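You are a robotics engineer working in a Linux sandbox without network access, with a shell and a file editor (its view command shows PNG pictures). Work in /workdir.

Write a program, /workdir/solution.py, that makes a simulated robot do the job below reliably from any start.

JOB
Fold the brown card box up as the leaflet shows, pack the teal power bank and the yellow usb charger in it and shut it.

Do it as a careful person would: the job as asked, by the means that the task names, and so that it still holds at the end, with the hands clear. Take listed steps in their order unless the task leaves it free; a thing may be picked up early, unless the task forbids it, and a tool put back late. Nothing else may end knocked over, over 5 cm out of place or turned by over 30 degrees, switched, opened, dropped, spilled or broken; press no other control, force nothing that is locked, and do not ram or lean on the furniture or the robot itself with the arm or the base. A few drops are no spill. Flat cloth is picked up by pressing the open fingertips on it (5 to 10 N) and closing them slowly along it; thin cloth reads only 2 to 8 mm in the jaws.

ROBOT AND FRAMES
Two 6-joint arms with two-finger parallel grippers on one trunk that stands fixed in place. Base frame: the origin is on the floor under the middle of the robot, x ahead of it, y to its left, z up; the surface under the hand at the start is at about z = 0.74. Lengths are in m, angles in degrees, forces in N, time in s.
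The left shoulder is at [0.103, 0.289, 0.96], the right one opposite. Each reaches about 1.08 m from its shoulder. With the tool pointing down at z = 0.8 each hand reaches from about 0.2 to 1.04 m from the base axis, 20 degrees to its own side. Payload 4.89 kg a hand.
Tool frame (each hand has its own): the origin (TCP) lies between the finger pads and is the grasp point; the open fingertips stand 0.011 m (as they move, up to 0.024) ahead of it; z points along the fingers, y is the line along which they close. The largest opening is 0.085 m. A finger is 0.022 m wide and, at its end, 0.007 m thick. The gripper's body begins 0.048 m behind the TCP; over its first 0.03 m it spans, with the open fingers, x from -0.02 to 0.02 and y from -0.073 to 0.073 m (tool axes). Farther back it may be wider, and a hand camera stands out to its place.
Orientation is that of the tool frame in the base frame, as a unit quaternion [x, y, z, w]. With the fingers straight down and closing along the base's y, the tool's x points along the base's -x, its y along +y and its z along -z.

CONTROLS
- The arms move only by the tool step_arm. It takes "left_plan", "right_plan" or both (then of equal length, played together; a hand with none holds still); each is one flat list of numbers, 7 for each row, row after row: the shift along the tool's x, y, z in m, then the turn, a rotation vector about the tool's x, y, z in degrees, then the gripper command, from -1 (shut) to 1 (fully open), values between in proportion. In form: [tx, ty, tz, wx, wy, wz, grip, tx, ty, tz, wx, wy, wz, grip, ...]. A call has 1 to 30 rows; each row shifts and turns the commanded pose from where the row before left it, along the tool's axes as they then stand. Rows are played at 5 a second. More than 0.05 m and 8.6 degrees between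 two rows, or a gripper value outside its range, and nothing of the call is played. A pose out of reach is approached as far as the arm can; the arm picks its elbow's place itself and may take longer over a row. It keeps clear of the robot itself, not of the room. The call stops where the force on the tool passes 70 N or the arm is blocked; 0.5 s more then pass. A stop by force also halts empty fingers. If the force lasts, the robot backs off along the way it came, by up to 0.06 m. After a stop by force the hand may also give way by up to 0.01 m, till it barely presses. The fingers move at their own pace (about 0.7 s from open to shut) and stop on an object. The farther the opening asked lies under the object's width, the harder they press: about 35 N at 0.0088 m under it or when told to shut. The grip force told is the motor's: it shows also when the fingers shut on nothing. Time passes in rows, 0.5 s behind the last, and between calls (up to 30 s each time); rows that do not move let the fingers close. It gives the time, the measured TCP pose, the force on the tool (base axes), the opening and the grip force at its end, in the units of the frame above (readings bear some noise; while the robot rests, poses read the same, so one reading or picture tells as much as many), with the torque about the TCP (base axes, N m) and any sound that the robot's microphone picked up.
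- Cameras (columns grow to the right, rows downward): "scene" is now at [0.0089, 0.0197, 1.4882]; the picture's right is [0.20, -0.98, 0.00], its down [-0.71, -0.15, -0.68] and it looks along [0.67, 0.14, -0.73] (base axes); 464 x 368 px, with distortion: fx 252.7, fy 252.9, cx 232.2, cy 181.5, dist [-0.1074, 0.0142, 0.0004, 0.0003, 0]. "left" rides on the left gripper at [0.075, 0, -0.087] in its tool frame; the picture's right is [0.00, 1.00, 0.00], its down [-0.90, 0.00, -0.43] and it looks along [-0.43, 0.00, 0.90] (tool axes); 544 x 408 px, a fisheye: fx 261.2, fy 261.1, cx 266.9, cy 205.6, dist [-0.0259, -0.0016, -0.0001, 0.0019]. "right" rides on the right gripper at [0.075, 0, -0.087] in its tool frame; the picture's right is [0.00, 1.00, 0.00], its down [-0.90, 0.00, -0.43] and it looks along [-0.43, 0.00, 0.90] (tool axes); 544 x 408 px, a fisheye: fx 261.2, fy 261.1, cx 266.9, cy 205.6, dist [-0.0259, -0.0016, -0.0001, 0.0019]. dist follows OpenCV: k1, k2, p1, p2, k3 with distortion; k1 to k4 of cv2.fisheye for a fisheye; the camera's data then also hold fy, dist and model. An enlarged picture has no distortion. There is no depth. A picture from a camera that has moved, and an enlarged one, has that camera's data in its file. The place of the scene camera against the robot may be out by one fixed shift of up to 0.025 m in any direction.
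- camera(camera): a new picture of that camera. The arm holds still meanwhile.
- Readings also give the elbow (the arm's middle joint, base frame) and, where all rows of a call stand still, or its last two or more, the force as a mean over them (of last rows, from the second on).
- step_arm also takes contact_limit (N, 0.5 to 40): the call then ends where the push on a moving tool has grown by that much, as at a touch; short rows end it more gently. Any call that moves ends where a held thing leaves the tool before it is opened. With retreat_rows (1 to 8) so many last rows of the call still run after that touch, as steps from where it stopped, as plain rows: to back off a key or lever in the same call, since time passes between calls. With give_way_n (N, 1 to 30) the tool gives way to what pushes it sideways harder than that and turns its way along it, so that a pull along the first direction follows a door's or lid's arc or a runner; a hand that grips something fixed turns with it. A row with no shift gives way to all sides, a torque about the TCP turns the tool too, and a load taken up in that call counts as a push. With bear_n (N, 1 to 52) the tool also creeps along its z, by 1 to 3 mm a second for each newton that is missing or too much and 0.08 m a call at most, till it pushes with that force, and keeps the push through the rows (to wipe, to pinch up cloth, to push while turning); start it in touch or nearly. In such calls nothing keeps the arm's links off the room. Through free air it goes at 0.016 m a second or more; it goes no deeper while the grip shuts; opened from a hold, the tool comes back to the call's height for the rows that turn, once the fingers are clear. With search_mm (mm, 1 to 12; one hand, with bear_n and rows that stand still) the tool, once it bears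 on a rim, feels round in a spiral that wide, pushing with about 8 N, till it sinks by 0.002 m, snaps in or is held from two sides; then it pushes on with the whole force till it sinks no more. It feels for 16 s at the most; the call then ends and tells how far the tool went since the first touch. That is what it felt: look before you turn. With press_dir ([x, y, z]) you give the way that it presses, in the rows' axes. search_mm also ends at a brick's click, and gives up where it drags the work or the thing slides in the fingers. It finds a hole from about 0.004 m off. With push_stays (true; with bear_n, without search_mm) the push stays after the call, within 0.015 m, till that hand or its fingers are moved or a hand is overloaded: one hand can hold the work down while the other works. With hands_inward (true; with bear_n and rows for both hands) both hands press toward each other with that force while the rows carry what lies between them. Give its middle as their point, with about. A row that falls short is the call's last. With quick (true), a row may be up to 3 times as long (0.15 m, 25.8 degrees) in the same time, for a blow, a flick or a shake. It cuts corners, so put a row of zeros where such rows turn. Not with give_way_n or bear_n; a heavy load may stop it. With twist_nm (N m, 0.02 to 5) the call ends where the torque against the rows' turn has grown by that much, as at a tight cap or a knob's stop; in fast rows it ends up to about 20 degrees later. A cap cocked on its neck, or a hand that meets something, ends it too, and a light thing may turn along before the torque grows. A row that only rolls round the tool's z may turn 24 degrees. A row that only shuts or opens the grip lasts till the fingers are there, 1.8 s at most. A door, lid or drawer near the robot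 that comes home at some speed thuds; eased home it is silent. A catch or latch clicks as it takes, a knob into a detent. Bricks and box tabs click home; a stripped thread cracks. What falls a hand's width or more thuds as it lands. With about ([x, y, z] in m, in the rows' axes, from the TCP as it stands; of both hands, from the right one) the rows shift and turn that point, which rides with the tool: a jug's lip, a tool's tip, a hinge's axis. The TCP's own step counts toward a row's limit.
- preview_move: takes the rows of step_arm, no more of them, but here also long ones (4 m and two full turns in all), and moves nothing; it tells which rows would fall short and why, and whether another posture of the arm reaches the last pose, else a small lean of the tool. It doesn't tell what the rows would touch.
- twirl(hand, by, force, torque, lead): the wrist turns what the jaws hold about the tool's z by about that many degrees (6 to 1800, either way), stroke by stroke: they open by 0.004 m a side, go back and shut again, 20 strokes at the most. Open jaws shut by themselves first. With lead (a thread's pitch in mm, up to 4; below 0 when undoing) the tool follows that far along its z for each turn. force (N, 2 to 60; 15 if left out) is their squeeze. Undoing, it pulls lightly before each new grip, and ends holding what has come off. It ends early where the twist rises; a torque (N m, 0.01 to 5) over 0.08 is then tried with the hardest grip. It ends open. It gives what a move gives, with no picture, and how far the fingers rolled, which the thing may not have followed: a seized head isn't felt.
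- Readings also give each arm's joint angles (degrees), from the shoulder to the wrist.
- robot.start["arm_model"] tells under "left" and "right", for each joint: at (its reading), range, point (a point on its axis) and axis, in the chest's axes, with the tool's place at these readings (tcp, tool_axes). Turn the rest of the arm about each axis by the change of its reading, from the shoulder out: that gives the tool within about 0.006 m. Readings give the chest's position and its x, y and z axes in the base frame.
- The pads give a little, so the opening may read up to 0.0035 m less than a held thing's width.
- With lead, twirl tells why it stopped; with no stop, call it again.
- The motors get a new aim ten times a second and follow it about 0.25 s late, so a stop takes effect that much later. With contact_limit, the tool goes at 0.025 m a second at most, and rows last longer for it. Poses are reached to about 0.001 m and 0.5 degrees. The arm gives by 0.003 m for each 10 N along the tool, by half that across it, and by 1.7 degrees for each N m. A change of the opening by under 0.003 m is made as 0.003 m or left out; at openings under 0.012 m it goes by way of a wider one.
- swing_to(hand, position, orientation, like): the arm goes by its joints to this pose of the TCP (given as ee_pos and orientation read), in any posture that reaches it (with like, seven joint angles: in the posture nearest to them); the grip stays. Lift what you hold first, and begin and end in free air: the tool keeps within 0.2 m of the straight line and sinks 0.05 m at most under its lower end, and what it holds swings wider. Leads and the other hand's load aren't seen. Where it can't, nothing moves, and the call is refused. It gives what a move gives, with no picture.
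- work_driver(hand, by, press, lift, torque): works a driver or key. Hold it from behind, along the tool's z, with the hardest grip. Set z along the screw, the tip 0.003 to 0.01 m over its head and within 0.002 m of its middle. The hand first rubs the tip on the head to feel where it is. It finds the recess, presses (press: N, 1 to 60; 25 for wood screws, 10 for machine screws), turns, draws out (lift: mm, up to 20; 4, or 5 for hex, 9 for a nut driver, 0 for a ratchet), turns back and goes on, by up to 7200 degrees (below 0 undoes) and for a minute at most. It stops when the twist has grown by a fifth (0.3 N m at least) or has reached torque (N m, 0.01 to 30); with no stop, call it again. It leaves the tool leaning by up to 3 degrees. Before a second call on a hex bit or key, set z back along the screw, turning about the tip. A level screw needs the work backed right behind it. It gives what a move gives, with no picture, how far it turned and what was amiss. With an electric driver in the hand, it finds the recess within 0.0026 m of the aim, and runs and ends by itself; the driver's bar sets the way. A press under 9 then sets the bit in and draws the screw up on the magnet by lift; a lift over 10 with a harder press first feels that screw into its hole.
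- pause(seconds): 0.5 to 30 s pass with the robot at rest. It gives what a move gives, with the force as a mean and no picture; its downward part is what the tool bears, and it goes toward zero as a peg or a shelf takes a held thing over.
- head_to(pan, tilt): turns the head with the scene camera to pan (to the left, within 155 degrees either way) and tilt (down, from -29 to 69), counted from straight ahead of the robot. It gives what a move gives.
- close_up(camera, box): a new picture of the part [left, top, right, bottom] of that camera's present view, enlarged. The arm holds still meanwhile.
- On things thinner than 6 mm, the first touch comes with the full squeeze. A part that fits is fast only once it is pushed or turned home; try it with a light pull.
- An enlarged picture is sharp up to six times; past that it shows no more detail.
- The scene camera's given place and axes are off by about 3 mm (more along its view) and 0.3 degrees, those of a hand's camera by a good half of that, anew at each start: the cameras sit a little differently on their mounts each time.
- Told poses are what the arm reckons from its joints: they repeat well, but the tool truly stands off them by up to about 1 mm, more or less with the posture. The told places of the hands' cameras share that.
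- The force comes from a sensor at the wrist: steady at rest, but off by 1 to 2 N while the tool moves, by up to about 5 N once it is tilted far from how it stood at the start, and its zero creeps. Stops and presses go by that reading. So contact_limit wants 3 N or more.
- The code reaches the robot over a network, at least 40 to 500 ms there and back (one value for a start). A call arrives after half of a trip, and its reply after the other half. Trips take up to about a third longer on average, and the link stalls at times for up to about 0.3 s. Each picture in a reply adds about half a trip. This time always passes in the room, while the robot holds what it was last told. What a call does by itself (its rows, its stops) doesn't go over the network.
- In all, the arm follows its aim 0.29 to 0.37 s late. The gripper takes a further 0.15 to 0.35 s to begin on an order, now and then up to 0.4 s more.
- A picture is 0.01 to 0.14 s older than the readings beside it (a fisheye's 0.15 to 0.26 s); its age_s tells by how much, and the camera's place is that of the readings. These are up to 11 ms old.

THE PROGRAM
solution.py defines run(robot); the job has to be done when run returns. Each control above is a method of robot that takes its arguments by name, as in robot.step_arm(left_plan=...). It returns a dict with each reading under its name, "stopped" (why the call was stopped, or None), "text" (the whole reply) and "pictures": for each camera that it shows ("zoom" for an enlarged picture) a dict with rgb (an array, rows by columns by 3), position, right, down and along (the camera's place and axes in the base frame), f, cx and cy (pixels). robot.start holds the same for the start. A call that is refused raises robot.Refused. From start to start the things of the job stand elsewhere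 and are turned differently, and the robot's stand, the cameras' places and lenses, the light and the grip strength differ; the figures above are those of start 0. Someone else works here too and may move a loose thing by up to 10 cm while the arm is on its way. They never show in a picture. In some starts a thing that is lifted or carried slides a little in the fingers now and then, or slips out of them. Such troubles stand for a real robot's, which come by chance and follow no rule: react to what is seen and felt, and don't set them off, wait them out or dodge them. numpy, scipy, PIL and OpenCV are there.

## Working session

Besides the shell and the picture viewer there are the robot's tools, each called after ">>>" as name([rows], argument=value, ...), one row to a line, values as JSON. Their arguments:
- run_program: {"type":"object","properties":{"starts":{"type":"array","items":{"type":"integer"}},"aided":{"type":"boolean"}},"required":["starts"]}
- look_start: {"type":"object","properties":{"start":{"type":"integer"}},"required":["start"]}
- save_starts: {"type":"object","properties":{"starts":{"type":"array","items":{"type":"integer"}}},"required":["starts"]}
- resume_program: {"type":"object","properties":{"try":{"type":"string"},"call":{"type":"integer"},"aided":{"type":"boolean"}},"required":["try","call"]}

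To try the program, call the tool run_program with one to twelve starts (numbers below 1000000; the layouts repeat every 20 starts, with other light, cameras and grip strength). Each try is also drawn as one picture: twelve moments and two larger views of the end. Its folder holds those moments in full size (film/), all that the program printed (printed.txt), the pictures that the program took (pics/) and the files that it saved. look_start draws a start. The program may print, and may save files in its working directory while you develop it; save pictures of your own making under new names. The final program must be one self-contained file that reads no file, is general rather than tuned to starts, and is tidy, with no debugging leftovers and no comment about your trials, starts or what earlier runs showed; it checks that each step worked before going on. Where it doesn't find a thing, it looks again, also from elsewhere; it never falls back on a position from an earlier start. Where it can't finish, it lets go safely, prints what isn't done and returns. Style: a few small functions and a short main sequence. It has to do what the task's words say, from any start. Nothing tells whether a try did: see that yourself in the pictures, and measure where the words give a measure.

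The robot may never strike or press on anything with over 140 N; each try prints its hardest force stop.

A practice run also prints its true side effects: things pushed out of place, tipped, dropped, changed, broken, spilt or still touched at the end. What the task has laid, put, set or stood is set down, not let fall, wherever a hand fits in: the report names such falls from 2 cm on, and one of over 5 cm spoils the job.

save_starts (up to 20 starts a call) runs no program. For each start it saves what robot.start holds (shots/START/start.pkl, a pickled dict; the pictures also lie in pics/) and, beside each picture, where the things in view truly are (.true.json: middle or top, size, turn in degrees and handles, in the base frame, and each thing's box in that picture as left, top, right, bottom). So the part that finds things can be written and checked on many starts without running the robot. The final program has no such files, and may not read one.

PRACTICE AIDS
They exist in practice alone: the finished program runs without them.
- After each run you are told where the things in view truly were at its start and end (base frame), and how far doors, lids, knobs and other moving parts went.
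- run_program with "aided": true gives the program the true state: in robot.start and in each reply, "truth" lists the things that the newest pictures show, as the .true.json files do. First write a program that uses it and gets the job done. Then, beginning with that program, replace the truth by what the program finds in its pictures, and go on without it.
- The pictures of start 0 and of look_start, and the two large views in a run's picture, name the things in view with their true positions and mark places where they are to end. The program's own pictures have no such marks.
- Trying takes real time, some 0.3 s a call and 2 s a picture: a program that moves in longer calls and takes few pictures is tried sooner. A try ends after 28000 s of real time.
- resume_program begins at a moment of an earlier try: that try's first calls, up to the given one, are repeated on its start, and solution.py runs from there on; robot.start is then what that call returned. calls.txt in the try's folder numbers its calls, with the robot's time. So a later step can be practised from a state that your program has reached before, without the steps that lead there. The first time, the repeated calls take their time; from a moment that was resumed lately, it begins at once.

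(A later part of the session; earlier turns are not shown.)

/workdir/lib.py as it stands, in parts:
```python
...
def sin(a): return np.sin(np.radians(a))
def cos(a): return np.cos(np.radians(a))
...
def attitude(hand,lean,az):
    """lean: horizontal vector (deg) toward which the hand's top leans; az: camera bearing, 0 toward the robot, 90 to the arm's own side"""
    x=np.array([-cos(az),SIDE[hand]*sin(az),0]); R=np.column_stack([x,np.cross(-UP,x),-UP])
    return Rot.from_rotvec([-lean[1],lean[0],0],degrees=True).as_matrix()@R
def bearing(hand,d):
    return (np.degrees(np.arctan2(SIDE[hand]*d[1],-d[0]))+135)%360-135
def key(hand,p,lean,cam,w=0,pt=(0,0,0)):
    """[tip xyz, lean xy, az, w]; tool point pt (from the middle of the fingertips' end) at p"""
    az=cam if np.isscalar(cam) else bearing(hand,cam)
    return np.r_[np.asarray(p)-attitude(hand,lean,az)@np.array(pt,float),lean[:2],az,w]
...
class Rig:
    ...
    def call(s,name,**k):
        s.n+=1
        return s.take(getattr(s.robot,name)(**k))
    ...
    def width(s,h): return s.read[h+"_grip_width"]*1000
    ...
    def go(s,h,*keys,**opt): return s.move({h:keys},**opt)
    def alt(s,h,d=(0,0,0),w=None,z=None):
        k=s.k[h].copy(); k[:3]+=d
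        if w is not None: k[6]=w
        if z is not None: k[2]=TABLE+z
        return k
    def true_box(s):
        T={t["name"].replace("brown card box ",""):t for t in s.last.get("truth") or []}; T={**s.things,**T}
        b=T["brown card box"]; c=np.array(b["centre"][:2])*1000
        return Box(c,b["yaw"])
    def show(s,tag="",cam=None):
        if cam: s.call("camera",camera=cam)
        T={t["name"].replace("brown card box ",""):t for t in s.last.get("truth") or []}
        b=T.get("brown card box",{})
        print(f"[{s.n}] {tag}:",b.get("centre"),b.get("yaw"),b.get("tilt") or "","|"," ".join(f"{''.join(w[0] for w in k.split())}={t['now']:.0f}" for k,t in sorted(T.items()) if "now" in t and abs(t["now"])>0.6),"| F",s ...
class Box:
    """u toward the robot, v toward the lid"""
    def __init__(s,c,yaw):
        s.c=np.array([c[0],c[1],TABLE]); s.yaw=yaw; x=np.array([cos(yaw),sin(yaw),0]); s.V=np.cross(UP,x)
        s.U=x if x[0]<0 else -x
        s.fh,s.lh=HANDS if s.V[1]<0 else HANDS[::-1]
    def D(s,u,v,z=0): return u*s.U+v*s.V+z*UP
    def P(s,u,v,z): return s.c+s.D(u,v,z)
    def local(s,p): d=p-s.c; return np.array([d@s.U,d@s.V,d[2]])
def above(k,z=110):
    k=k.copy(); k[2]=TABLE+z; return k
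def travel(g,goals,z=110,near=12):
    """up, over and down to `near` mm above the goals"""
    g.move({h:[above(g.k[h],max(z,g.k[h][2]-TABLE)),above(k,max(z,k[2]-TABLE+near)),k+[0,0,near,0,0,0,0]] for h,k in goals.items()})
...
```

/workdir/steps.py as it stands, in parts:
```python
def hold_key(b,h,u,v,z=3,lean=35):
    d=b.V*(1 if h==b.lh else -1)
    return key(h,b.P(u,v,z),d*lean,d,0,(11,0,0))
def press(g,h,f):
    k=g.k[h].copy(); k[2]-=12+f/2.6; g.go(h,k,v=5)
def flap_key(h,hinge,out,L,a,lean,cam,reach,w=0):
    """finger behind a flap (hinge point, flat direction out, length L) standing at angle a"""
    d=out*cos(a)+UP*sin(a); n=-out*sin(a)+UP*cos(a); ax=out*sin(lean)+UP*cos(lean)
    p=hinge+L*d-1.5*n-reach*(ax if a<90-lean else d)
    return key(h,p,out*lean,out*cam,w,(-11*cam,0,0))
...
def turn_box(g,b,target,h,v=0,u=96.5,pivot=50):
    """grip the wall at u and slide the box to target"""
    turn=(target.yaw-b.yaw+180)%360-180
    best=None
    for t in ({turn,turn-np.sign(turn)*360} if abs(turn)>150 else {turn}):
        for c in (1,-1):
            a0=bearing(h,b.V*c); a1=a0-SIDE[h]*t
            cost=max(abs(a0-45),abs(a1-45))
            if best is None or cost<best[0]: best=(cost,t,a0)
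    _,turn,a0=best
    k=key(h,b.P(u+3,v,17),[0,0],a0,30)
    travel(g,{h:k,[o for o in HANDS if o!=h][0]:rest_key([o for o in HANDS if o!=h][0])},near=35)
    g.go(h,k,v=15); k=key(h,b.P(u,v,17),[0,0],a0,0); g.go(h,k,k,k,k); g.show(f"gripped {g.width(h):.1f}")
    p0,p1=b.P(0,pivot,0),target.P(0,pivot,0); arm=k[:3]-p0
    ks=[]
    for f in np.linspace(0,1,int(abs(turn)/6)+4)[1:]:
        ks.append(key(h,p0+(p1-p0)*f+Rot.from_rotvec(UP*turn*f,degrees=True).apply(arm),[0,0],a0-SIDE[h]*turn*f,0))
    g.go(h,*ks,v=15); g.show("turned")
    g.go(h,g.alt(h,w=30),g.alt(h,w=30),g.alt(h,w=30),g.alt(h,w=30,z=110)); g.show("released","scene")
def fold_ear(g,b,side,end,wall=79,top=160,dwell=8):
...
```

>>> run_program(starts=[2], aided=true)

```text
start 2: the program ran to its end; ended at 153 s after 49 calls; force stops 0; side effects: set box is still touched; picture: runs/016_start2/film.png
truly, at the start (base frame, m): brown card box middle [0.596, 0.05, 0.741], turned 176.0 degrees; teal power bank middle [0.582, 0.302, 0.751], turned -12.0 degrees; brown card box inside top [0.595, 0.048, 0.743], turned 176.0 degrees; yellow usb charger middle [0.497, -0.273, 0.751], turned 12.0 degrees; brown card box lid flap middle [0.579, -0.195, 0.741], turned to 0.0 degrees (shut 90.0, open 0.0); brown card box lid middle [0.584, -0.118, 0.741], turned to -0.0 degrees (shut 90.0, open 0.0); brown card box inner wall middle [0.605, 0.188, 0.741], turned to 0.0 degrees (shut 90.0, open 0.0); brown card box right lid wing middle [0.475, -0.113, 0.741], turned to 0.0 degrees (shut 90.0, open 0.0); brown card box left lid wing middle [0.692, -0.128, 0.741], turned to 0.0 degrees (shut 90.0, open 0.0); brown card box wall top middle [0.603, 0.162, 0.741], turned to -0.0 degrees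 (shut 90.0, open 0.0); brown card box left front ear middle [0.72, 0.131, 0.741], turned to -0.0 degrees (shut 90.0, open 0.0); brown card box back wall middle [0.59, -0.037, 0.741], turned to -0.0 degrees (shut 90.0, open 0.0); brown card box front wall middle [0.601, 0.137, 0.741], turned to -0.0 degrees (shut 90.0, open 0.0); brown card box right back ear middle [0.471, -0.028, 0.741], turned to 0.0 degrees (shut 90.0, open 0.0); brown card box left back ear middle [0.708, -0.044, 0.741], turned to 0.0 degrees (shut 90.0, open 0.0); brown card box right front ear middle [0.483, 0.147, 0.741], turned to -0.0 degrees (shut 90.0, open 0.0)
truly, at the end (base frame, m): brown card box middle [0.551, -0.049, 0.741], turned 0.0 degrees; teal power bank middle [0.582, 0.302, 0.751], turned -12.0 degrees; brown card box inside top [0.551, -0.047, 0.743], turned 0.0 degrees; yellow usb charger middle [0.497, -0.273, 0.751], turned 12.0 degrees; brown card box back wall middle [0.551, 0.038, 0.741], turned to 0.0 degrees (shut 90.0, open 0.0); brown card box right front ear middle [0.628, -0.11, 0.772], turned to 88.6 degrees (shut 90.0, open 0.0); brown card box right back ear middle [0.655, 0.037, 0.763], turned to 0.0 degrees (shut 90.0, open 0.0); brown card box left back ear middle [0.447, 0.037, 0.763], turned to 0.3 degrees (shut 90.0, open 0.0); brown card box right side middle [0.655, -0.049, 0.763], turned to 70.5 degrees (shut 90.0, open 0.0); brown card box left side middle [0.447, -0.049, 0.763], turned to 69.9 degrees (shut 90.0, open 0.0); brown card box lid middle [0.551, 0.119, 0.741], turned to -0.0 degrees (shut 90.0, open 0.0); brown card box left front ear middle [0.474, -0.109, 0.772], turned to 90.8 degrees (shut 90.0, open 0.0); brown card box front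 wall middle [0.551, -0.136, 0.742], turned to 0.0 degrees (shut 90.0, open 0.0); brown card box wall top middle [0.551, -0.162, 0.742], turned to 0.1 degrees (shut 90.0, open 0.0); brown card box inner wall middle [0.552, -0.187, 0.742], turned to -0.0 degrees (shut 90.0, open 0.0); brown card box right lid wing middle [0.659, 0.122, 0.742], turned to 0.0 degrees (shut 90.0, open 0.0)
truly, parts that move: brown card box lid flap turns from 90 (shut) to 0 (open) degrees: 0 at the start, 0 to 0 on the way, -0 at the end; brown card box lid turns from 90 (shut) to 0 (open) degrees: -0 at the start, -0 to -0 on the way, -0 at the end; brown card box inner wall turns from 90 (shut) to 0 (open) degrees: 0 at the start, 0 to 0 on the way, -0 at the end; brown card box right lid wing turns from 90 (shut) to 0 (open) degrees: 0 at the start, 0 to 0 on the way, 0 at the end; brown card box left lid wing turns from 90 (shut) to 0 (open) degrees: 0 at the start, 0 to 0 on the way, 0 at the end; brown card box wall top turns from 90 (shut) to 0 (open) degrees: -0 at the start, -0 to 0.1 on the way, 0.1 at the end; brown card box left front ear turns from 90 (shut) to 0 (open) degrees: -0 at the start, -0 to 153.2 on the way, 90.8 at the end; brown card box back wall turns from 90 (shut) to 0 (open) degrees: -0 at the start, -0 to 0.1 on the way, 0 at the end
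[2] pressed: [0.596, 0.05, 0.742] 176.0  |  | F [-3.1 -0.3 12.3] [-3.   0.3 12.2]
[3] dragged: [0.562, 0.05, 0.742] 178.0  |  | F [ 4.5  0.1 10.2] [ 0.2 -0.5 13.5]
[5] pressed: [0.561, 0.05, 0.742] 178.0  |  | F [-2.8 -0.4 12.5] [-3.8  0.1 11.6]
[6] dragged: [0.555, 0.05, 0.742] 179.0  |  | F [ 5.2 -0.3  9.4] [ 0.8  0.5 10.6]
[8] pressed: [0.554, 0.05, 0.742] 179.0  |  | F [-2.  -0.6 13.2] [-3.3  0.9 14.1]
[9] dragged: [0.553, 0.05, 0.742] 180.0  |  | F [ 4.6  0.2 10.3] [-0.9  0.9 12.6]
[12] held: [0.552, 0.05, 0.741] 180.0  |  | F [0.7 0.2 0.6] [-4.6 -0.6 16.9]
[14] over: [0.554, 0.05, 0.741] 179.0  | rs=128 | F [-3.3 -0.7  2. ] [-0.2  0.2 16.2]
[15] dwelt: [0.554, 0.05, 0.741] 179.0  | rs=128 | F [-2.1 -0.9  2.5] [ 1.2  0.9 16.6]
[16] side: [0.554, 0.05, 0.741] 179.0  | rs=76 | F [0.3 0.1 0.8] [ 1.   1.1 16.5]
[21] gripped 2.7: [0.554, 0.049, 0.742] 179.0  | rs=90 | F [-1.5  0.5  3.6] [ 0.   0.3 -0.7]
[23] turned: [0.551, -0.049, 0.742] 0.0  | rs=90 | F [0.  1.2 1.7] [ 0.   0.5 -0.7]
[25] released: [0.549, -0.049, 0.742] 0.0  | rs=76 | F [-0.1  0.2  0. ] [-0.1  0.3 -0.6]
[28] held: [0.55, -0.049, 0.741] 0.0  | rs=76 | F [-4.3 -0.3 18.5] [-2.1  1.3 -0.1]
[30] over: [0.551, -0.049, 0.741] 0.0  | ls=128 rs=76 | F [-0.2 -1.1 17.8] [-4.7 -0.3  1.9]
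[31] dwelt: [0.551, -0.049, 0.741] 0.0  | ls=128 rs=76 | F [ 0.  -1.1 17.7] [-4.1 -0.1  2.1]
[32] side: [0.551, -0.049, 0.741] 0.0  | ls=76 rs=76 | F [ 0.1 -1.2 17.7] [-1.9  0.3 -0.2]
[36] held: [0.551, -0.049, 0.741] 0.0  | ls=76 rs=76 | F [-3.3  0.2 12.7] [-1.8  0.6 -0.1]
[39] ear over: [0.551, -0.049, 0.741] 0.0  | lfe=153 ls=70 rs=76 | F [-1.5 -0.4 12.3] [-0.5 -0.3 -0.3]
[42] ear: [0.551, -0.049, 0.741] 0.0  | lfe=91 ls=70 rs=76 | F [-0.9 -0.2 12.1] [-1.4 -0.1 -0.4]
[45] ear over: [0.551, -0.049, 0.741] 0.0  | lfe=91 ls=70 rfe=150 rs=71 | F [-0.5 -0.1 12.2] [ 0.7 -1.3 -1. ]
[48] ear: [0.551, -0.049, 0.741] 0.0  | lfe=91 ls=70 rfe=89 rs=70 | F [-0.3  0.1 11.6] [ 1.1  0.4 -1.3]
[49] end: [0.551, -0.049, 0.741] 0.0  | lfe=91 ls=70 rfe=89 rs=70 | F [-0.3  0.1 11.6] [ 1.1  0.4 -1.3]
```

```bash
cd /workdir
python3 - <<'E'
s=open('/workdir/lib.py').read()
s=s.replace('''class Box:''','''    def zoom(s,p,r=45):
        q=getattr(s,"sc",None)
        if q is None: q=s.sc=s.call("camera",camera="scene")["pictures"]["scene"]
        d=np.asarray(p)/1000-np.array(q["position"]); z=d@q["along"]; u=q["cx"]+q["f"]*(d@q["right"])/z; v=q["cy"]+q["f"]*(d@q["down"])/z
        s.call("close_up",camera="scene",box=[int(u-r),int(v-r),int(u+r),int(v+r)])
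class Box:''')
open('/workdir/lib.py','w').write(s)
s=open('/workdir/steps.py').read()
s=s.replace("k=key(h,b.P(u+3,v,17),[0,0],a0,30)","k=key(h,b.P(u+6*np.sign(u),v,17),[0,0],a0,40)").replace("g.alt(h,w=30),g.alt(h,w=30),g.alt(h,w=30),g.alt(h,w=30,z=110)","g.alt(h,w=45),g.alt(h,w=45),g.alt(h,w=45),g.alt(h,w=45,z=110)")
s+='''def raise_front(g,b,u=70):
    H,W=b.lh,b.fh
    arc=lambda a: flap_key(W,b.P(u,-64.1,1.5),-b.V,95.5,a,np.interp(a,[30,80],[35,15]),1,np.interp(a,[0,30,80],[14,20,30]))
    k0=arc(0)+np.r_[-b.V*20,0,0,0,0]
    travel(g,{H:hold_key(b,H,-10,25),W:above(k0,10)})
    press(g,H,20); g.show("held","scene")
    g.go(W,k0,v=10); g.show("under")
    for r in ((0,30),(35,60),(65,80),(82,92)):
        g.go(W,*[arc(a) for a in np.linspace(*r,7)],v=10); g.show(f"front {r}")
    g.call("pause",seconds=5)
    g.go(W,*[arc(a) for a in np.linspace(90,35,8)],v=12); g.show("front")
    g.go(W,g.alt(W,-b.V*25))
def jaw_key(b,h,v,z,lean,w,which):
    """which=+1: inner pad's tip at (v,z); -1: outer pad's tip"""
    R=attitude(h,-b.V*lean,bearing(h,b.U)); s=np.sign(R[:,1]@b.V)
    return key(h,b.P(0,v-64.1,z),-b.V*lean,b.U,w,(0,s*which*w/2,0))
def roll_front(g,b):
    W=b.fh; w=40
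    g.go(W,g.alt(W,z=100),jaw_key(b,W,-100,100,25,w,1),jaw_key(b,W,-90,55,25,w,1))
    g.go(W,jaw_key(b,W,-40,66,25,w,1),jaw_key(b,W,-8,76,25,w,1),v=8); g.show("upright"); g.zoom(b.P(0,-64,30))
    for f in (20,40,60,75,90):
        g.go(W,jaw_key(b,W,34*sin(f)-np.interp(f,[0,60,90],[8,4,0]),46.5+32*cos(f)+1.5*sin(f),25,w,1),v=4); g.show(f"phi {f}")
    g.zoom(b.P(0,-64,30))
    for z,lean,w in ((28,18,40),(24,8,39),(21,0,35),(17,0,28),(14,0,21),(12,0,15),(12,0,11)):
        k=jaw_key(b,W,-1.5,z,lean,w,-1); g.go(W,k,k,k,v=4); g.show(f"w {w} {g.width(W):.1f}")
    k=jaw_key(b,W,-1.5,12,0,10,-1); k[6]=0; g.go(W,k,k,k,k,k); g.show(f"shut {g.width(W):.1f}"); g.zoom(b.P(0,-64,30))
    g.go(W,g.alt(W,w=30),g.alt(W,w=30),g.alt(W,w=30),g.alt(W,w=30,z=120)); g.show("rolled","scene"); g.zoom(b.P(0,-64,30))
'''
open('/workdir/steps.py','w').write(s)
E
cat > e13.py <<'E'
XE=436
def run(robot):
    g=Rig(robot); g.show("","scene"); b=g.true_box()
    turn_box(g,b,Box([XE+45,b.c[1]],b.yaw),b.fh)
    b=g.true_box(); raise_front(g,b)
    b=g.true_box(); roll_front(g,b)
E
./mk e13.py
```

```text
(no output)
```

>>> resume_program(try="016_start2", call=49, aided=true)

```text
start 2: the program ran to its end; ended at 224 s after 40 calls; force stops 0; side effects: set box is still touched; picture: runs/017_start2/film.png
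truly, at the start (base frame, m): brown card box middle [0.596, 0.05, 0.741], turned 176.0 degrees; teal power bank middle [0.582, 0.302, 0.751], turned -12.0 degrees; brown card box inside top [0.595, 0.048, 0.743], turned 176.0 degrees; yellow usb charger middle [0.497, -0.273, 0.751], turned 12.0 degrees; brown card box lid flap middle [0.579, -0.195, 0.741], turned to 0.0 degrees (shut 90.0, open 0.0); brown card box lid middle [0.584, -0.118, 0.741], turned to -0.0 degrees (shut 90.0, open 0.0); brown card box inner wall middle [0.605, 0.188, 0.741], turned to 0.0 degrees (shut 90.0, open 0.0); brown card box right lid wing middle [0.475, -0.113, 0.741], turned to 0.0 degrees (shut 90.0, open 0.0); brown card box left lid wing middle [0.692, -0.128, 0.741], turned to 0.0 degrees (shut 90.0, open 0.0); brown card box wall top middle [0.603, 0.162, 0.741], turned to -0.0 degrees (shut 90.0, open 0.0); brown card box left front ear middle [0.72, 0.131, 0.741], turned to -0.0 degrees (shut 90.0, open 0.0); brown card box back wall middle [0.59, -0.037, 0.741], turned to -0.0 degrees (shut 90.0, open 0.0); brown card box front wall middle [0.601, 0.137, 0.741], turned to -0.0 degrees (shut 90.0, open 0.0); brown card box right back ear middle [0.471, -0.028, 0.741], turned to 0.0 degrees (shut 90.0, open 0.0); brown card box left back ear middle [0.708, -0.044, 0.741], turned to 0.0 degrees (shut 90.0, open 0.0); brown card box right front ear middle [0.483, 0.147, 0.741], turned to -0.0 degrees (shut 90.0, open 0.0)
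truly, at the end (base frame, m): brown card box middle [0.483, -0.05, 0.741], turned -1.0 degrees; teal power bank middle [0.582, 0.302, 0.751], turned -12.0 degrees; brown card box inside top [0.483, -0.049, 0.743], turned -1.0 degrees; yellow usb charger middle [0.497, -0.273, 0.751], turned 12.0 degrees; brown card box back wall middle [0.483, 0.036, 0.741], turned to 0.0 degrees (shut 90.0, open 0.0); brown card box inner wall middle [0.482, -0.104, 0.763], turned to 5.5 degrees (shut 90.0, open 0.0); brown card box front wall middle [0.482, -0.118, 0.764], turned to 80.1 degrees (shut 90.0, open 0.0); brown card box wall top middle [0.482, -0.12, 0.783], turned to 146.3 degrees (shut 90.0, open 0.0); brown card box right side middle [0.59, -0.051, 0.761], turned to 60.4 degrees (shut 90.0, open 0.0); brown card box right front ear middle [0.582, -0.085, 0.766], turned to 161.0 degrees (shut 90.0, open 0.0); brown card box right back ear middle [0.591, 0.035, 0.761], turned to 0.0 degrees (shut 90.0, open 0.0); brown card box left side middle [0.375, -0.049, 0.761], turned to 60.4 degrees (shut 90.0, open 0.0); brown card box left front ear middle [0.383, -0.083, 0.766], turned to 161.0 degrees (shut 90.0, open 0.0); brown card box left back ear middle [0.376, 0.037, 0.761], turned to 0.3 degrees (shut 90.0, open 0.0); brown card box lid middle [0.484, 0.118, 0.742], turned to -0.0 degrees (shut 90.0, open 0.0); brown card box right lid wing middle [0.593, 0.12, 0.742], turned to 0.0 degrees (shut 90.0, open 0.0)
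truly, parts that move: brown card box lid flap turns from 90 (shut) to 0 (open) degrees: 0 at the start, 0 to 0 on the way, -0 at the end; brown card box lid turns from 90 (shut) to 0 (open) degrees: -0 at the start, -0 to -0 on the way, -0 at the end; brown card box inner wall turns from 90 (shut) to 0 (open) degrees: 0 at the start, 0 to 12 on the way, 5.5 at the end; brown card box right lid wing turns from 90 (shut) to 0 (open) degrees: 0 at the start, 0 to 0 on the way, 0 at the end; brown card box left lid wing turns from 90 (shut) to 0 (open) degrees: 0 at the start, 0 to 0 on the way, 0 at the end; brown card box wall top turns from 90 (shut) to 0 (open) degrees: -0 at the start, -0 to 146.3 on the way, 146.3 at the end; brown card box left front ear turns from 90 (shut) to 0 (open) degrees: -0 at the start, -0 to 171.2 on the way, 161 at the end; brown card box back wall turns from 90 (shut) to 0 (open) degrees: -0 at the start, -0 to 0.1 on the way, 0 at the end
e=91 ls=76 rfe=88 rs=70 wt=10 | F [-6.   0.2 30.9] [-1.9 -2.4 -3. ]
[13] front (35, 60): [0.482, -0.05, 0.741] 0.0  | fw=53 iw=6 lfe=91 ls=76 rfe=88 rs=70 wt=8 | F [-6.2  0.5 30.5] [ 0.2 -1.5 -2.7]
[14] front (65, 80): [0.482, -0.05, 0.741] 0.0  | fw=76 iw=4 lfe=91 ls=76 rfe=88 rs=70 wt=6 | F [-5.2  0.3 30.6] [-0.9 -3.1 -0.8]
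[15] front (82, 92): [0.482, -0.05, 0.741] 0.0  | fw=88 iw=4 lfe=91 ls=76 rfe=89 rs=70 wt=5 | F [-5.5  0.3 30.2] [ 0.3 -1.7  0.1]
[17] front: [0.482, -0.05, 0.741] 0.0  | fw=49 iw=1 lfe=91 ls=76 rfe=89 rs=70 wt=1 | F [-4.8  1.  30.8] [ 0.   0.  -0.9]
[20] upright: [0.482, -0.05, 0.741] -1.0  | fw=88 iw=2 lfe=91 ls=76 rfe=89 rs=70 wt=3 | F [-3.9 -0.2 29.8] [-0.2 -1.4 -1.9]
[23] phi 20: [0.482, -0.05, 0.741] -1.0  | fw=94 iw=5 lfe=104 ls=76 rfe=100 rs=70 wt=6 | F [-3.8 -0.2 29.9] [-0.4 -2.8 -2.7]
[24] phi 40: [0.482, -0.05, 0.741] -1.0  | fw=98 iw=9 lfe=125 ls=73 rfe=116 rs=70 wt=11 | F [-3.3  0.  29.9] [ 1.2 -3.   2.3]
[25] phi 60: [0.482, -0.05, 0.741] -1.0  | fw=105 iw=11 lfe=148 ls=68 rfe=145 rs=68 wt=14 | F [-1.5 -0.5 30.2] [ 0.1 -2.7  4.8]
[26] phi 75: [0.482, -0.05, 0.741] -1.0  | fw=107 iw=12 lfe=148 ls=66 rfe=146 rs=66 wt=27 | F [-1.5 -0.1 29.8] [-0.2 -0.5  6.4]
[27] phi 90: [0.482, -0.05, 0.741] -1.0  | fw=107 iw=12 lfe=146 ls=64 rfe=145 rs=64 wt=45 | F [-1.6  0.1 29.9] [0.9 1.5 6.7]
[29] w 40 40.8: [0.482, -0.05, 0.741] -1.0  | fw=109 iw=11 lfe=155 ls=63 rfe=155 rs=63 wt=60 | F [-1.1 -0.1 29.6] [-2.   1.5  7.4]
[30] w 39 40.5: [0.482, -0.05, 0.741] -1.0  | fw=110 iw=10 lfe=167 ls=61 rfe=167 rs=61 wt=87 | F [-1.4 -0.6 29.5] [2.5 0.1 4.8]
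[31] w 35 35.2: [0.482, -0.05, 0.741] -1.0  | fw=110 iw=9 lfe=171 ls=60 rfe=171 rs=60 wt=109 | F [-1.4 -0.1 30. ] [1.1 2.1 4.2]
[32] w 28 29.3: [0.482, -0.05, 0.741] -1.0  | fw=106 iw=7 lfe=170 ls=60 rfe=170 rs=60 wt=118 | F [-1.1 -0.8 29.5] [-2.   6.3 12.2]
[33] w 21 22.5: [0.482, -0.05, 0.741] -1.0  | fw=92 iw=6 lfe=166 ls=60 rfe=166 rs=60 wt=137 | F [-1.  -0.8 28.9] [ 0.   2.3 11.7]
[34] w 15 21.3: [0.483, -0.05, 0.741] -1.0  | fw=87 iw=4 lfe=164 ls=60 rfe=164 rs=60 wt=143 | F [-1.2 -0.8 29.5] [ 0.5  1.8 13.7]
[35] w 11 20.5: [0.483, -0.05, 0.741] -1.0  | fw=87 iw=2 lfe=163 ls=60 rfe=163 rs=60 wt=146 | F [-1.2 -0.8 29.3] [-1.   6.6 15.4]
[36] shut 20.5: [0.483, -0.05, 0.741] -1.0  | fw=86 iw=1 lfe=163 ls=60 rfe=163 rs=60 wt=146 | F [-1.4 -1.1 29.4] [-0.8  7.6 14.9]
[39] rolled: [0.483, -0.05, 0.741] -1.0  | fw=80 iw=6 lfe=161 ls=60 rfe=161 rs=60 wt=146 | F [-1.6 -0.7 30. ] [ 0.5  0.6 -1.6]
```

```bash
cd /workdir; head -14 runs/017_start2/printed.txt; ls runs/017_start2/pics | grep zoom | grep png; cat sheet.py; python3 sheet.py 2 1 runs/017_start2/pics/*zoom*.png
```

```text
[1] : [0.551, -0.049, 0.741] 0.0  | lfe=91 ls=70 rfe=89 rs=70 | F [-0.6  0.1 12.6] [ 0.9  0.4 -1.1]
[4] gripped 2.7: [0.551, -0.05, 0.742] 0.0  | lfe=91 ls=90 rfe=88 rs=70 | F [ 0.1 -0.5 -0.5] [-0.9 -0.3  1. ]
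[5] turned: [0.481, -0.05, 0.742] 0.0 1 | lfe=91 ls=91 rfe=88 rs=70 | F [ 0.  -0.3 -0.4] [1.2 0.3 1.4]
[7] released: [0.481, -0.05, 0.742] 0.0  | lfe=91 ls=76 rfe=88 rs=70 | F [ 0.1 -0.2 -0.6] [ 0.3  0.9 -1.4]
[10] held: [0.481, -0.05, 0.741] 0.0  | lfe=91 ls=76 rfe=88 rs=70 | F [-7.1  0.2 31.1] [-0.4 -0.2 -2. ]
[11] under: [0.481, -0.05, 0.741] 0.0  | lfe=91 ls=76 rfe=88 rs=70 | F [-6.9  0.3 31.2] [-0.1 -0.4 -1.2]
[12] front (0, 30): [0.482, -0.05, 0.741] 0.0  | fw=21 iw=8 lfe=91 ls=76 rfe=88 rs=70 wt=10 | F [-6.   0.2 30.9] [-1.9 -2.4 -3. ]
[13] front (35, 60): [0.482, -0.05, 0.741] 0.0  | fw=53 iw=6 lfe=91 ls=76 rfe=88 rs=70 wt=8 | F [-6.2  0.5 30.5] [ 0.2 -1.5 -2.7]
[14] front (65, 80): [0.482, -0.05, 0.741] 0.0  | fw=76 iw=4 lfe=91 ls=76 rfe=88 rs=70 wt=6 | F [-5.2  0.3 30.6] [-0.9 -3.1 -0.8]
[15] front (82, 92): [0.482, -0.05, 0.741] 0.0  | fw=88 iw=4 lfe=91 ls=76 rfe=89 rs=70 wt=5 | F [-5.5  0.3 30.2] [ 0.3 -1.7  0.1]
[17] front: [0.482, -0.05, 0.741] 0.0  | fw=49 iw=1 lfe=91 ls=76 rfe=89 rs=70 wt=1 | F [-4.8  1.  30.8] [ 0.   0.  -0.9]
[20] upright: [0.482, -0.05, 0.741] -1.0  | fw=88 iw=2 lfe=91 ls=76 rfe=89 rs=70 wt=3 | F [-3.9 -0.2 29.8] [-0.2 -1.4 -1.9]
[23] phi 20: [0.482, -0.05, 0.741] -1.0  | fw=94 iw=5 lfe=104 ls=76 rfe=100 rs=70 wt=6 | F [-3.8 -0.2 29.9] [-0.4 -2.8 -2.7]
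[24] phi 40: [0.482, -0.05, 0.741] -1.0  | fw=98 iw=9 lfe=125 ls=73 rfe=116 rs=70 wt=11 | F [-3.3  0.  29.9] [ 1.2 -3.   2.3]
091_zoom.png
097_zoom.png
107_zoom.png
111_zoom.png
import sys,glob
from PIL import Image
# sheet.py cols scale files...
cols=int(sys.argv[1]); sc=float(sys.argv[2]); fs=sys.argv[3:]
ims=[Image.open(f).convert('RGB') for f in fs]
w=int(max(i.width for i in ims)*sc);h=int(max(i.height for i in ims)*sc)
o=Image.new('RGB',(w*cols,h*((len(ims)+cols-1)//cols)))
for k,i in enumerate(ims): o.paste(i.resize((int(i.width*sc),int(i.height*sc)),Image.LANCZOS).point(lambda v:int(255*(v/255)**0.8)),(w*(k%cols),h*(k//cols)))
o.save('pics/t.png'); print([f.split('/')[-1] for f in fs])
['091_zoom.png', '097_zoom.png', '107_zoom.png', '111_zoom.png']
```

View /workdir/pics/t.png

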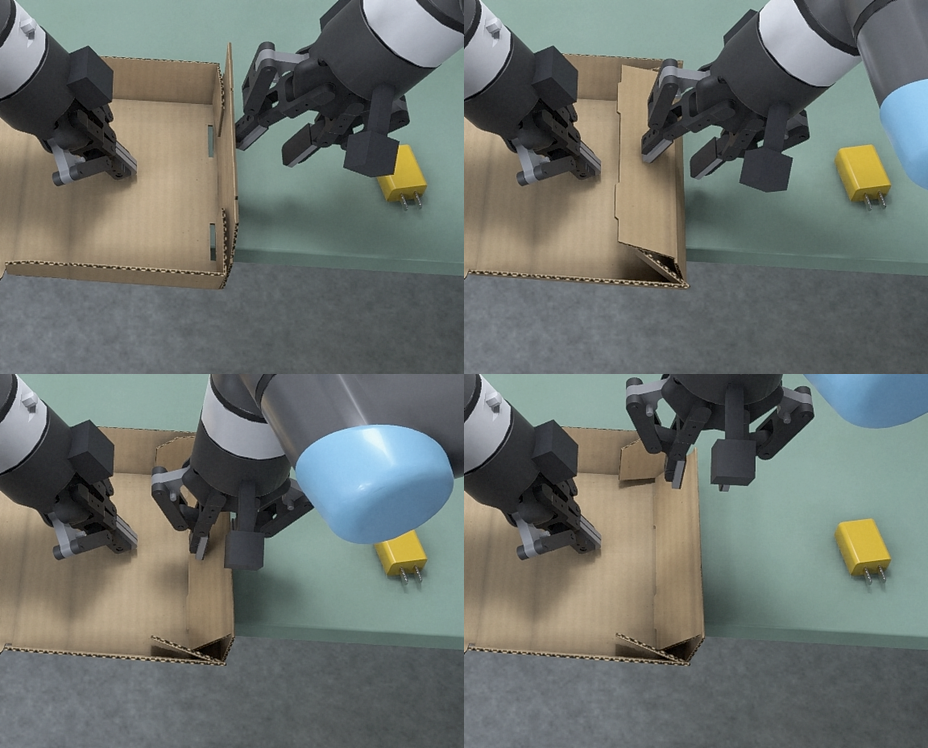

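```bash
cd /workdir; python3 - <<'E'
s=open('/workdir/steps.py').read()
s=s.replace('''    travel(g,{H:hold_key(b,H,-10,25),W:above(k0,10)})
    press(g,H,20); g.show("held","scene")
    g.go(W,k0,v=10); g.show("under")''','''    travel(g,{W:above(k0,10)})
    g.go(W,k0,v=10); g.show("under")''')
s+='''def grip_wall(g,b,h,side,v,lean,cam):
    at=lambda u,w: key(h,b.P(side*u,v,17),lean,cam,w)
    travel(g,{h:at(103,40)},near=40)
    g.go(h,at(103,40),v=15); k=at(96.5,0); g.go(h,at(100,20),k,k,k,k); g.show(f"gripped {g.width(h):.1f}")
def slide(g,b,target,h,turn=None,pivot=50):
    if turn is None: turn=(target.yaw-b.yaw+180)%360-180
    k=g.k[h]; p0,p1=b.P(0,pivot,0),target.P(0,pivot,0); ks=[]
    for f in np.linspace(0,1,int(abs(turn)/6)+4)[1:]:
        R=Rot.from_rotvec(UP*turn*f,degrees=True)
        ks.append(np.r_[p0+(p1-p0)*f+R.apply(k[:3]-p0),R.apply([k[3],k[4],0])[:2],k[5]-SIDE[h]*turn*f,k[6]])
    g.go(h,*ks,v=15)
def release(g,h,w=45):
    g.go(h,*[g.alt(h,w=w)]*3,g.alt(h,w=w,z=110))
'''
open('/workdir/steps.py','w').write(s)
E
cat > e13.py <<'E'
XE=436
def run(robot):
    g=Rig(robot); g.show("","scene"); b=g.true_box()
    grip_wall(g,b,b.lh,-1,20,b.V*25,b.V)
    slide(g,b,Box([XE+45,b.c[1]],b.yaw),b.lh)
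    g.go(b.lh,g.alt(b.lh,(0,0,-4)),v=2); g.show("slid","scene")
    b=g.true_box(); raise_front(g,b)
    b=g.true_box(); roll_front(g,b)
E
./mk e13.py
```

```text
(no output)
```

>>> resume_program(try="016_start2", call=49, aided=true)

```text
start 2: the program ran to its end; ended at 230 s after 38 calls; force stops 0; side effects: set box right side is still touched; picture: runs/018_start2/film.png
truly, at the start (base frame, m): brown card box middle [0.596, 0.05, 0.741], turned 176.0 degrees; teal power bank middle [0.582, 0.302, 0.751], turned -12.0 degrees; brown card box inside top [0.595, 0.048, 0.743], turned 176.0 degrees; yellow usb charger middle [0.497, -0.273, 0.751], turned 12.0 degrees; brown card box lid flap middle [0.579, -0.195, 0.741], turned to 0.0 degrees (shut 90.0, open 0.0); brown card box lid middle [0.584, -0.118, 0.741], turned to -0.0 degrees (shut 90.0, open 0.0); brown card box inner wall middle [0.605, 0.188, 0.741], turned to 0.0 degrees (shut 90.0, open 0.0); brown card box right lid wing middle [0.475, -0.113, 0.741], turned to 0.0 degrees (shut 90.0, open 0.0); brown card box left lid wing middle [0.692, -0.128, 0.741], turned to 0.0 degrees (shut 90.0, open 0.0); brown card box wall top middle [0.603, 0.162, 0.741], turned to -0.0 degrees (shut 90.0, open 0.0); brown card box left front ear middle [0.72, 0.131, 0.741], turned to -0.0 degrees (shut 90.0, open 0.0); brown card box back wall middle [0.59, -0.037, 0.741], turned to -0.0 degrees (shut 90.0, open 0.0); brown card box front wall middle [0.601, 0.137, 0.741], turned to -0.0 degrees (shut 90.0, open 0.0); brown card box right back ear middle [0.471, -0.028, 0.741], turned to 0.0 degrees (shut 90.0, open 0.0); brown card box left back ear middle [0.708, -0.044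, 0.741], turned to 0.0 degrees (shut 90.0, open 0.0); brown card box right front ear middle [0.483, 0.147, 0.741], turned to -0.0 degrees (shut 90.0, open 0.0)
truly, at the end (base frame, m): brown card box middle [0.48, -0.048, 0.742], turned 0.0 degrees; teal power bank middle [0.582, 0.302, 0.751], turned -12.0 degrees; brown card box inside top [0.48, -0.046, 0.743], turned 0.0 degrees; yellow usb charger middle [0.497, -0.273, 0.751], turned 12.0 degrees; brown card box right side middle [0.577, -0.048, 0.764], turned to 89.5 degrees (shut 90.0, open 0.0); brown card box inner wall middle [0.48, -0.134, 0.806], turned to 1.4 degrees (shut 90.0, open 0.0); brown card box right back ear middle [0.577, 0.038, 0.764], turned to 0.0 degrees (shut 90.0, open 0.0); brown card box wall top middle [0.48, -0.139, 0.781], turned to 48.5 degrees (shut 90.0, open 0.0); brown card box front wall middle [0.48, -0.126, 0.76], turned to 52.4 degrees (shut 90.0, open 0.0); brown card box right front ear middle [0.549, -0.109, 0.764], turned to 88.6 degrees (shut 90.0, open 0.0); brown card box left front ear middle [0.406, -0.109, 0.77], turned to 90.8 degrees (shut 90.0, open 0.0); brown card box back wall middle [0.48, 0.039, 0.741], turned to 0.0 degrees (shut 90.0, open 0.0); brown card box right lid wing middle [0.589, 0.123, 0.742], turned to 0.5 degrees (shut 90.0, open 0.0); brown card box left side middle [0.378, -0.048, 0.764], turned to 76.1 degrees (shut 90.0, open 0.0); brown card box lid middle [0.48, 0.12, 0.741], turned to -0.0 degrees (shut 90.0, open 0.0); brown card box left back ear middle [0.379, 0.038, 0.763], turned to 0.3 degrees (shut 90.0, open 0.0)
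truly, parts that move: brown card box lid flap turns from 90 (shut) to 0 (open) degrees: 0 at the start, 0 to 0 on the way, 0 at the end; brown card box lid turns from 90 (shut) to 0 (open) degrees: -0 at the start, -0 to -0 on the way, -0 at the end; brown card box inner wall turns from 90 (shut) to 0 (open) degrees: 0 at the start, 0 to 12.4 on the way, 1.4 at the end; brown card box right lid wing turns from 90 (shut) to 0 (open) degrees: 0 at the start, 0 to 0.5 on the way, 0.5 at the end; brown card box left lid wing turns from 90 (shut) to 0 (open) degrees: 0 at the start, 0 to 0 on the way, 0 at the end; brown card box wall top turns from 90 (shut) to 0 (open) degrees: -0 at the start, -0 to 80.6 on the way, 48.5 at the end; brown card box left front ear turns from 90 (shut) to 0 (open) degrees: -0 at the start, -0 to 111.8 on the way, 90.8 at the end; brown card box back wall turns from 90 (shut) to 0 (open) degrees: -0 at the start, -0 to 0.7 on the way, 0 at the end
t (35, 60): [0.48, -0.046, 0.742] -1.0  | fw=48 iw=9 lfe=91 ls=70 rfe=89 rs=90 wt=10 | F [-0.1  0.3  8. ] [ 0.6 -2.  -3.2]
[12] front (65, 80): [0.48, -0.046, 0.742] -1.0  | fw=72 iw=5 lfe=91 ls=70 rfe=89 rs=90 wt=6 | F [-0.6  1.5  8.2] [ 0.3 -2.4  0. ]
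[13] front (82, 92): [0.48, -0.046, 0.741] -1.0  | fw=84 iw=4 lfe=91 ls=70 rfe=89 rs=90 wt=6 | F [-0.5  1.9  8.4] [ 0.5 -2.1  0.5]
[15] front: [0.481, -0.048, 0.742] 0.0  | fw=47 iw=1 lfe=91 ls=70 rfe=89 rs=90 wt=1 | F [-0.3  0.7  8.1] [-0.7  1.2 -0.8]
[18] upright: [0.481, -0.048, 0.742] 0.0  | fw=87 iw=3 lfe=91 ls=70 rfe=89 rs=90 wt=4 | F [-0.5 -0.3  7.3] [-0.6 -1.6 -2.7]
[21] phi 20: [0.48, -0.048, 0.742] 0.0  | fw=91 iw=7 lfe=93 ls=70 rfe=90 rs=90 wt=8 | F [-0.6  0.2  7.5] [-0.3 -2.5 -1.3]
[22] phi 40: [0.48, -0.047, 0.741] 0.0  | fw=91 iw=12 lfe=96 ls=70 rfe=102 rs=90 wt=16 | F [0.  1.7 7. ] [-1.5 -3.2  2.9]
[23] phi 60: [0.48, -0.047, 0.741] 0.0  | fw=91 iw=12 lfe=100 ls=70 rfe=107 rs=90 wt=27 | F [0.1 1.2 6.5] [-0.4 -2.2  5.2]
[24] phi 75: [0.48, -0.047, 0.741] 0.0  | fw=91 iw=12 lfe=103 ls=70 rfe=107 rs=90 wt=36 | F [-0.2  0.9  7. ] [-0.8 -0.8  6.1]
[25] phi 90: [0.48, -0.047, 0.741] 0.0  | fw=91 iw=10 lfe=106 ls=72 rfe=102 rs=90 wt=45 | F [-0.1  1.5  5.9] [-0.7 -0.4  5.8]
[27] w 40 44.0: [0.48, -0.047, 0.741] -1.0  | fw=91 iw=8 lfe=103 ls=72 rfe=104 rs=90 wt=40 | F [-0.6  1.6  7.5] [-0.8 -4.9  3.3]
[28] w 39 43.5: [0.48, -0.047, 0.741] -1.0  | fw=91 iw=10 lfe=108 ls=73 rfe=111 rs=90 wt=49 | F [0.1 2.1 6.5] [-1.5 -6.4  9.6]
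[29] w 35 42.0: [0.48, -0.047, 0.741] -1.0  | fw=91 iw=12 lfe=112 ls=76 rfe=98 rs=90 wt=57 | F [0.1 1.5 6.7] [-1.3 -5.1 14.9]
[30] w 28 42.8: [0.48, -0.047, 0.741] -1.0  | fw=88 iw=12 lfe=110 ls=77 rfe=89 rs=90 wt=63 | F [0.  1.3 6.7] [-0.3  0.9 15.8]
[31] w 21 43.5: [0.48, -0.047, 0.742] -1.0  | fw=83 iw=12 lfe=108 ls=78 rfe=89 rs=90 wt=70 | F [0.9 1.8 5.3] [-1.7  0.1 17.1]
[32] w 15 44.0: [0.48, -0.047, 0.741] -1.0  | fw=79 iw=12 lfe=106 ls=79 rfe=89 rs=90 wt=75 | F [0.  2.  6.2] [-1.7 -0.2 18. ]
[33] w 11 44.0: [0.48, -0.047, 0.742] -1.0  | fw=76 iw=12 lfe=104 ls=80 rfe=89 rs=90 wt=78 | F [0.2 1.8 5.2] [-0.4 -1.  15.6]
[34] shut 44.0: [0.48, -0.047, 0.742] -1.0  | fw=74 iw=12 lfe=102 ls=80 rfe=89 rs=90 wt=80 | F [0.3 2.1 5.5] [-0.4 -2.1 16.6]
  [36] ['stopped in row 7 (right hand): the held thing left the tool; the commanded pose is now the measured one']
[37] rolled: [0.48, -0.048, 0.742] 0.0  | fw=52 iw=1 lfe=91 ls=76 rfe=89 rs=90 wt=48 | F [-0.7 -0.2  0.6] [ 0.4  0.4 -0.8]
```

```bash
cd /workdir; python3 sheet.py 2 1 runs/018_start2/pics/*zoom*.png
```

```text
['091_zoom.png', '097_zoom.png', '108_zoom.png', '112_zoom.png']
```

View /workdir/pics/t.png

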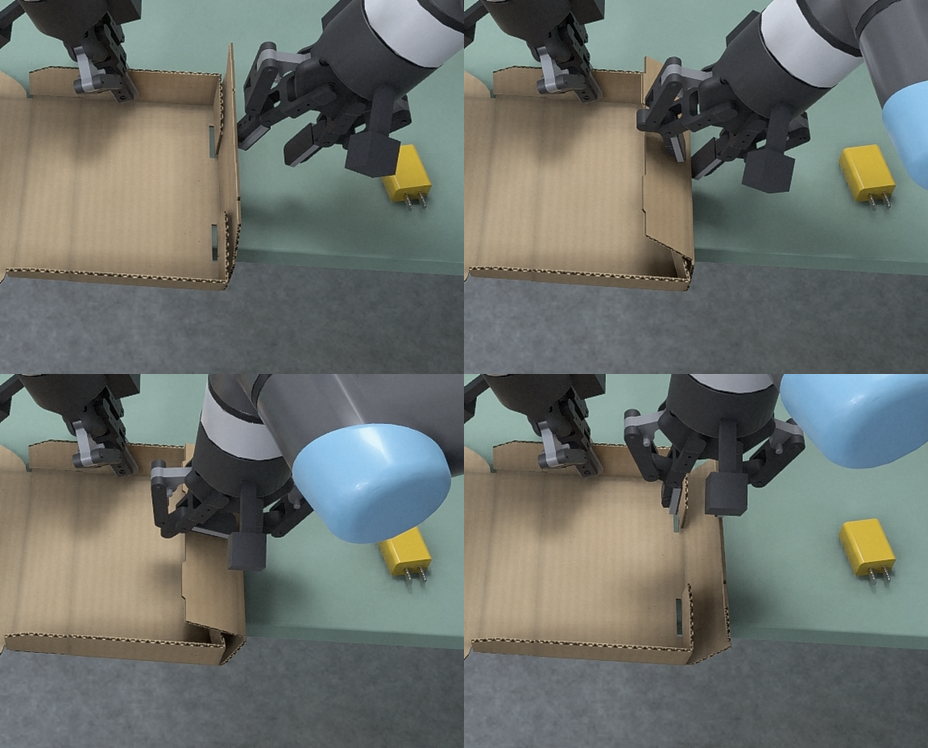

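```bash
cd /workdir
python3 - <<'E'
s=open('/workdir/steps.py').read()
a=s.index("def jaw_key"); e=s.index("def grip_wall")
s=s[:a]+'''def jaw_key(b,h,outer,inner,u=0):
    """pad tips at two points (inward from the front hinge, up)"""
    d=np.subtract(inner,outer); m=np.add(inner,outer)/2
    return key(h,b.P(u,m[0]-64.1,m[1]),-b.V*np.degrees(np.arctan2(d[1],d[0])),b.U,np.hypot(*d))
def crease_top(g,b):
    W=b.fh; at=lambda v,z: key(W,b.P(0,v-64.1,z),-b.V*15,b.U)
    g.go(W,g.alt(W,z=100),at(-90,100),at(-85,55))
    g.go(W,at(-45,72),at(-9,82),v=8); g.show("upright")
    arc=lambda f,r=38: at(r*sin(f)-6*cos(f),46.5-3.5+r*cos(f)+6*sin(f))
    for f in (20,40,60,80,95,110,125):
        g.go(W,arc(f-7),arc(f),v=4); g.show(f"phi {f}")
    g.call("pause",seconds=6); g.zoom(b.P(0,-64,30))
    g.go(W,*[arc(f) for f in (110,90,70,50)],at(-30,80),at(-60,80),v=8); g.show("creased")
def roll_front(g,b):
    W=b.fh
    g.go(W,jaw_key(b,W,(-75,30),(-42,63)),v=20)
    for o,i in (((-25,30),(8,63)),((-2,28),(33,61)),((-2,16),(35,48)),((-2,14),(37,40)),((-2,13),(35,32)),((-2,12),(30,24)),((-2,11),(24,19)),((-2,11),(17,15)),((-2,11),(12,11))):
        k=jaw_key(b,W,o,i); g.go(W,k,k,k,v=4,a=4); g.show(f"{i} {g.width(W):.1f}")
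        if i[1] in (48,24): g.zoom(b.P(0,-64,30))
    k=jaw_key(b,W,(-1.5,11),(8.4,11)); k[6]=0; g.go(W,k,k,k,k,k); g.show(f"shut {g.width(W):.1f}")
    release(g,W,30); g.show("rolled","scene"); g.zoom(b.P(0,-64,30))
'''+s[e:]
open('/workdir/steps.py','w').write(s)
E
sed -n 60,75p runs/018_start2/calls.txt
cat > e14.py <<'E'
def run(robot):
    g=Rig(robot); g.show("","scene"); b=g.true_box(); g.k[b.lh][6]=0
    crease_top(g,b); roll_front(g,b)
E
./mk e14.py
```

```text
60 170.6 s step_arm
61 172.8 s step_arm
62 174.9 s step_arm
63 180.5 s pause
64 182.8 s step_arm
65 183.7 s step_arm
66 187.8 s step_arm
67 190.9 s step_arm
68 191.0 s camera
69 191.2 s close_up
70 192.7 s step_arm
71 194.2 s step_arm
72 195.8 s step_arm
73 197.1 s step_arm
74 199.0 s step_arm
75 199.1 s close_up
```

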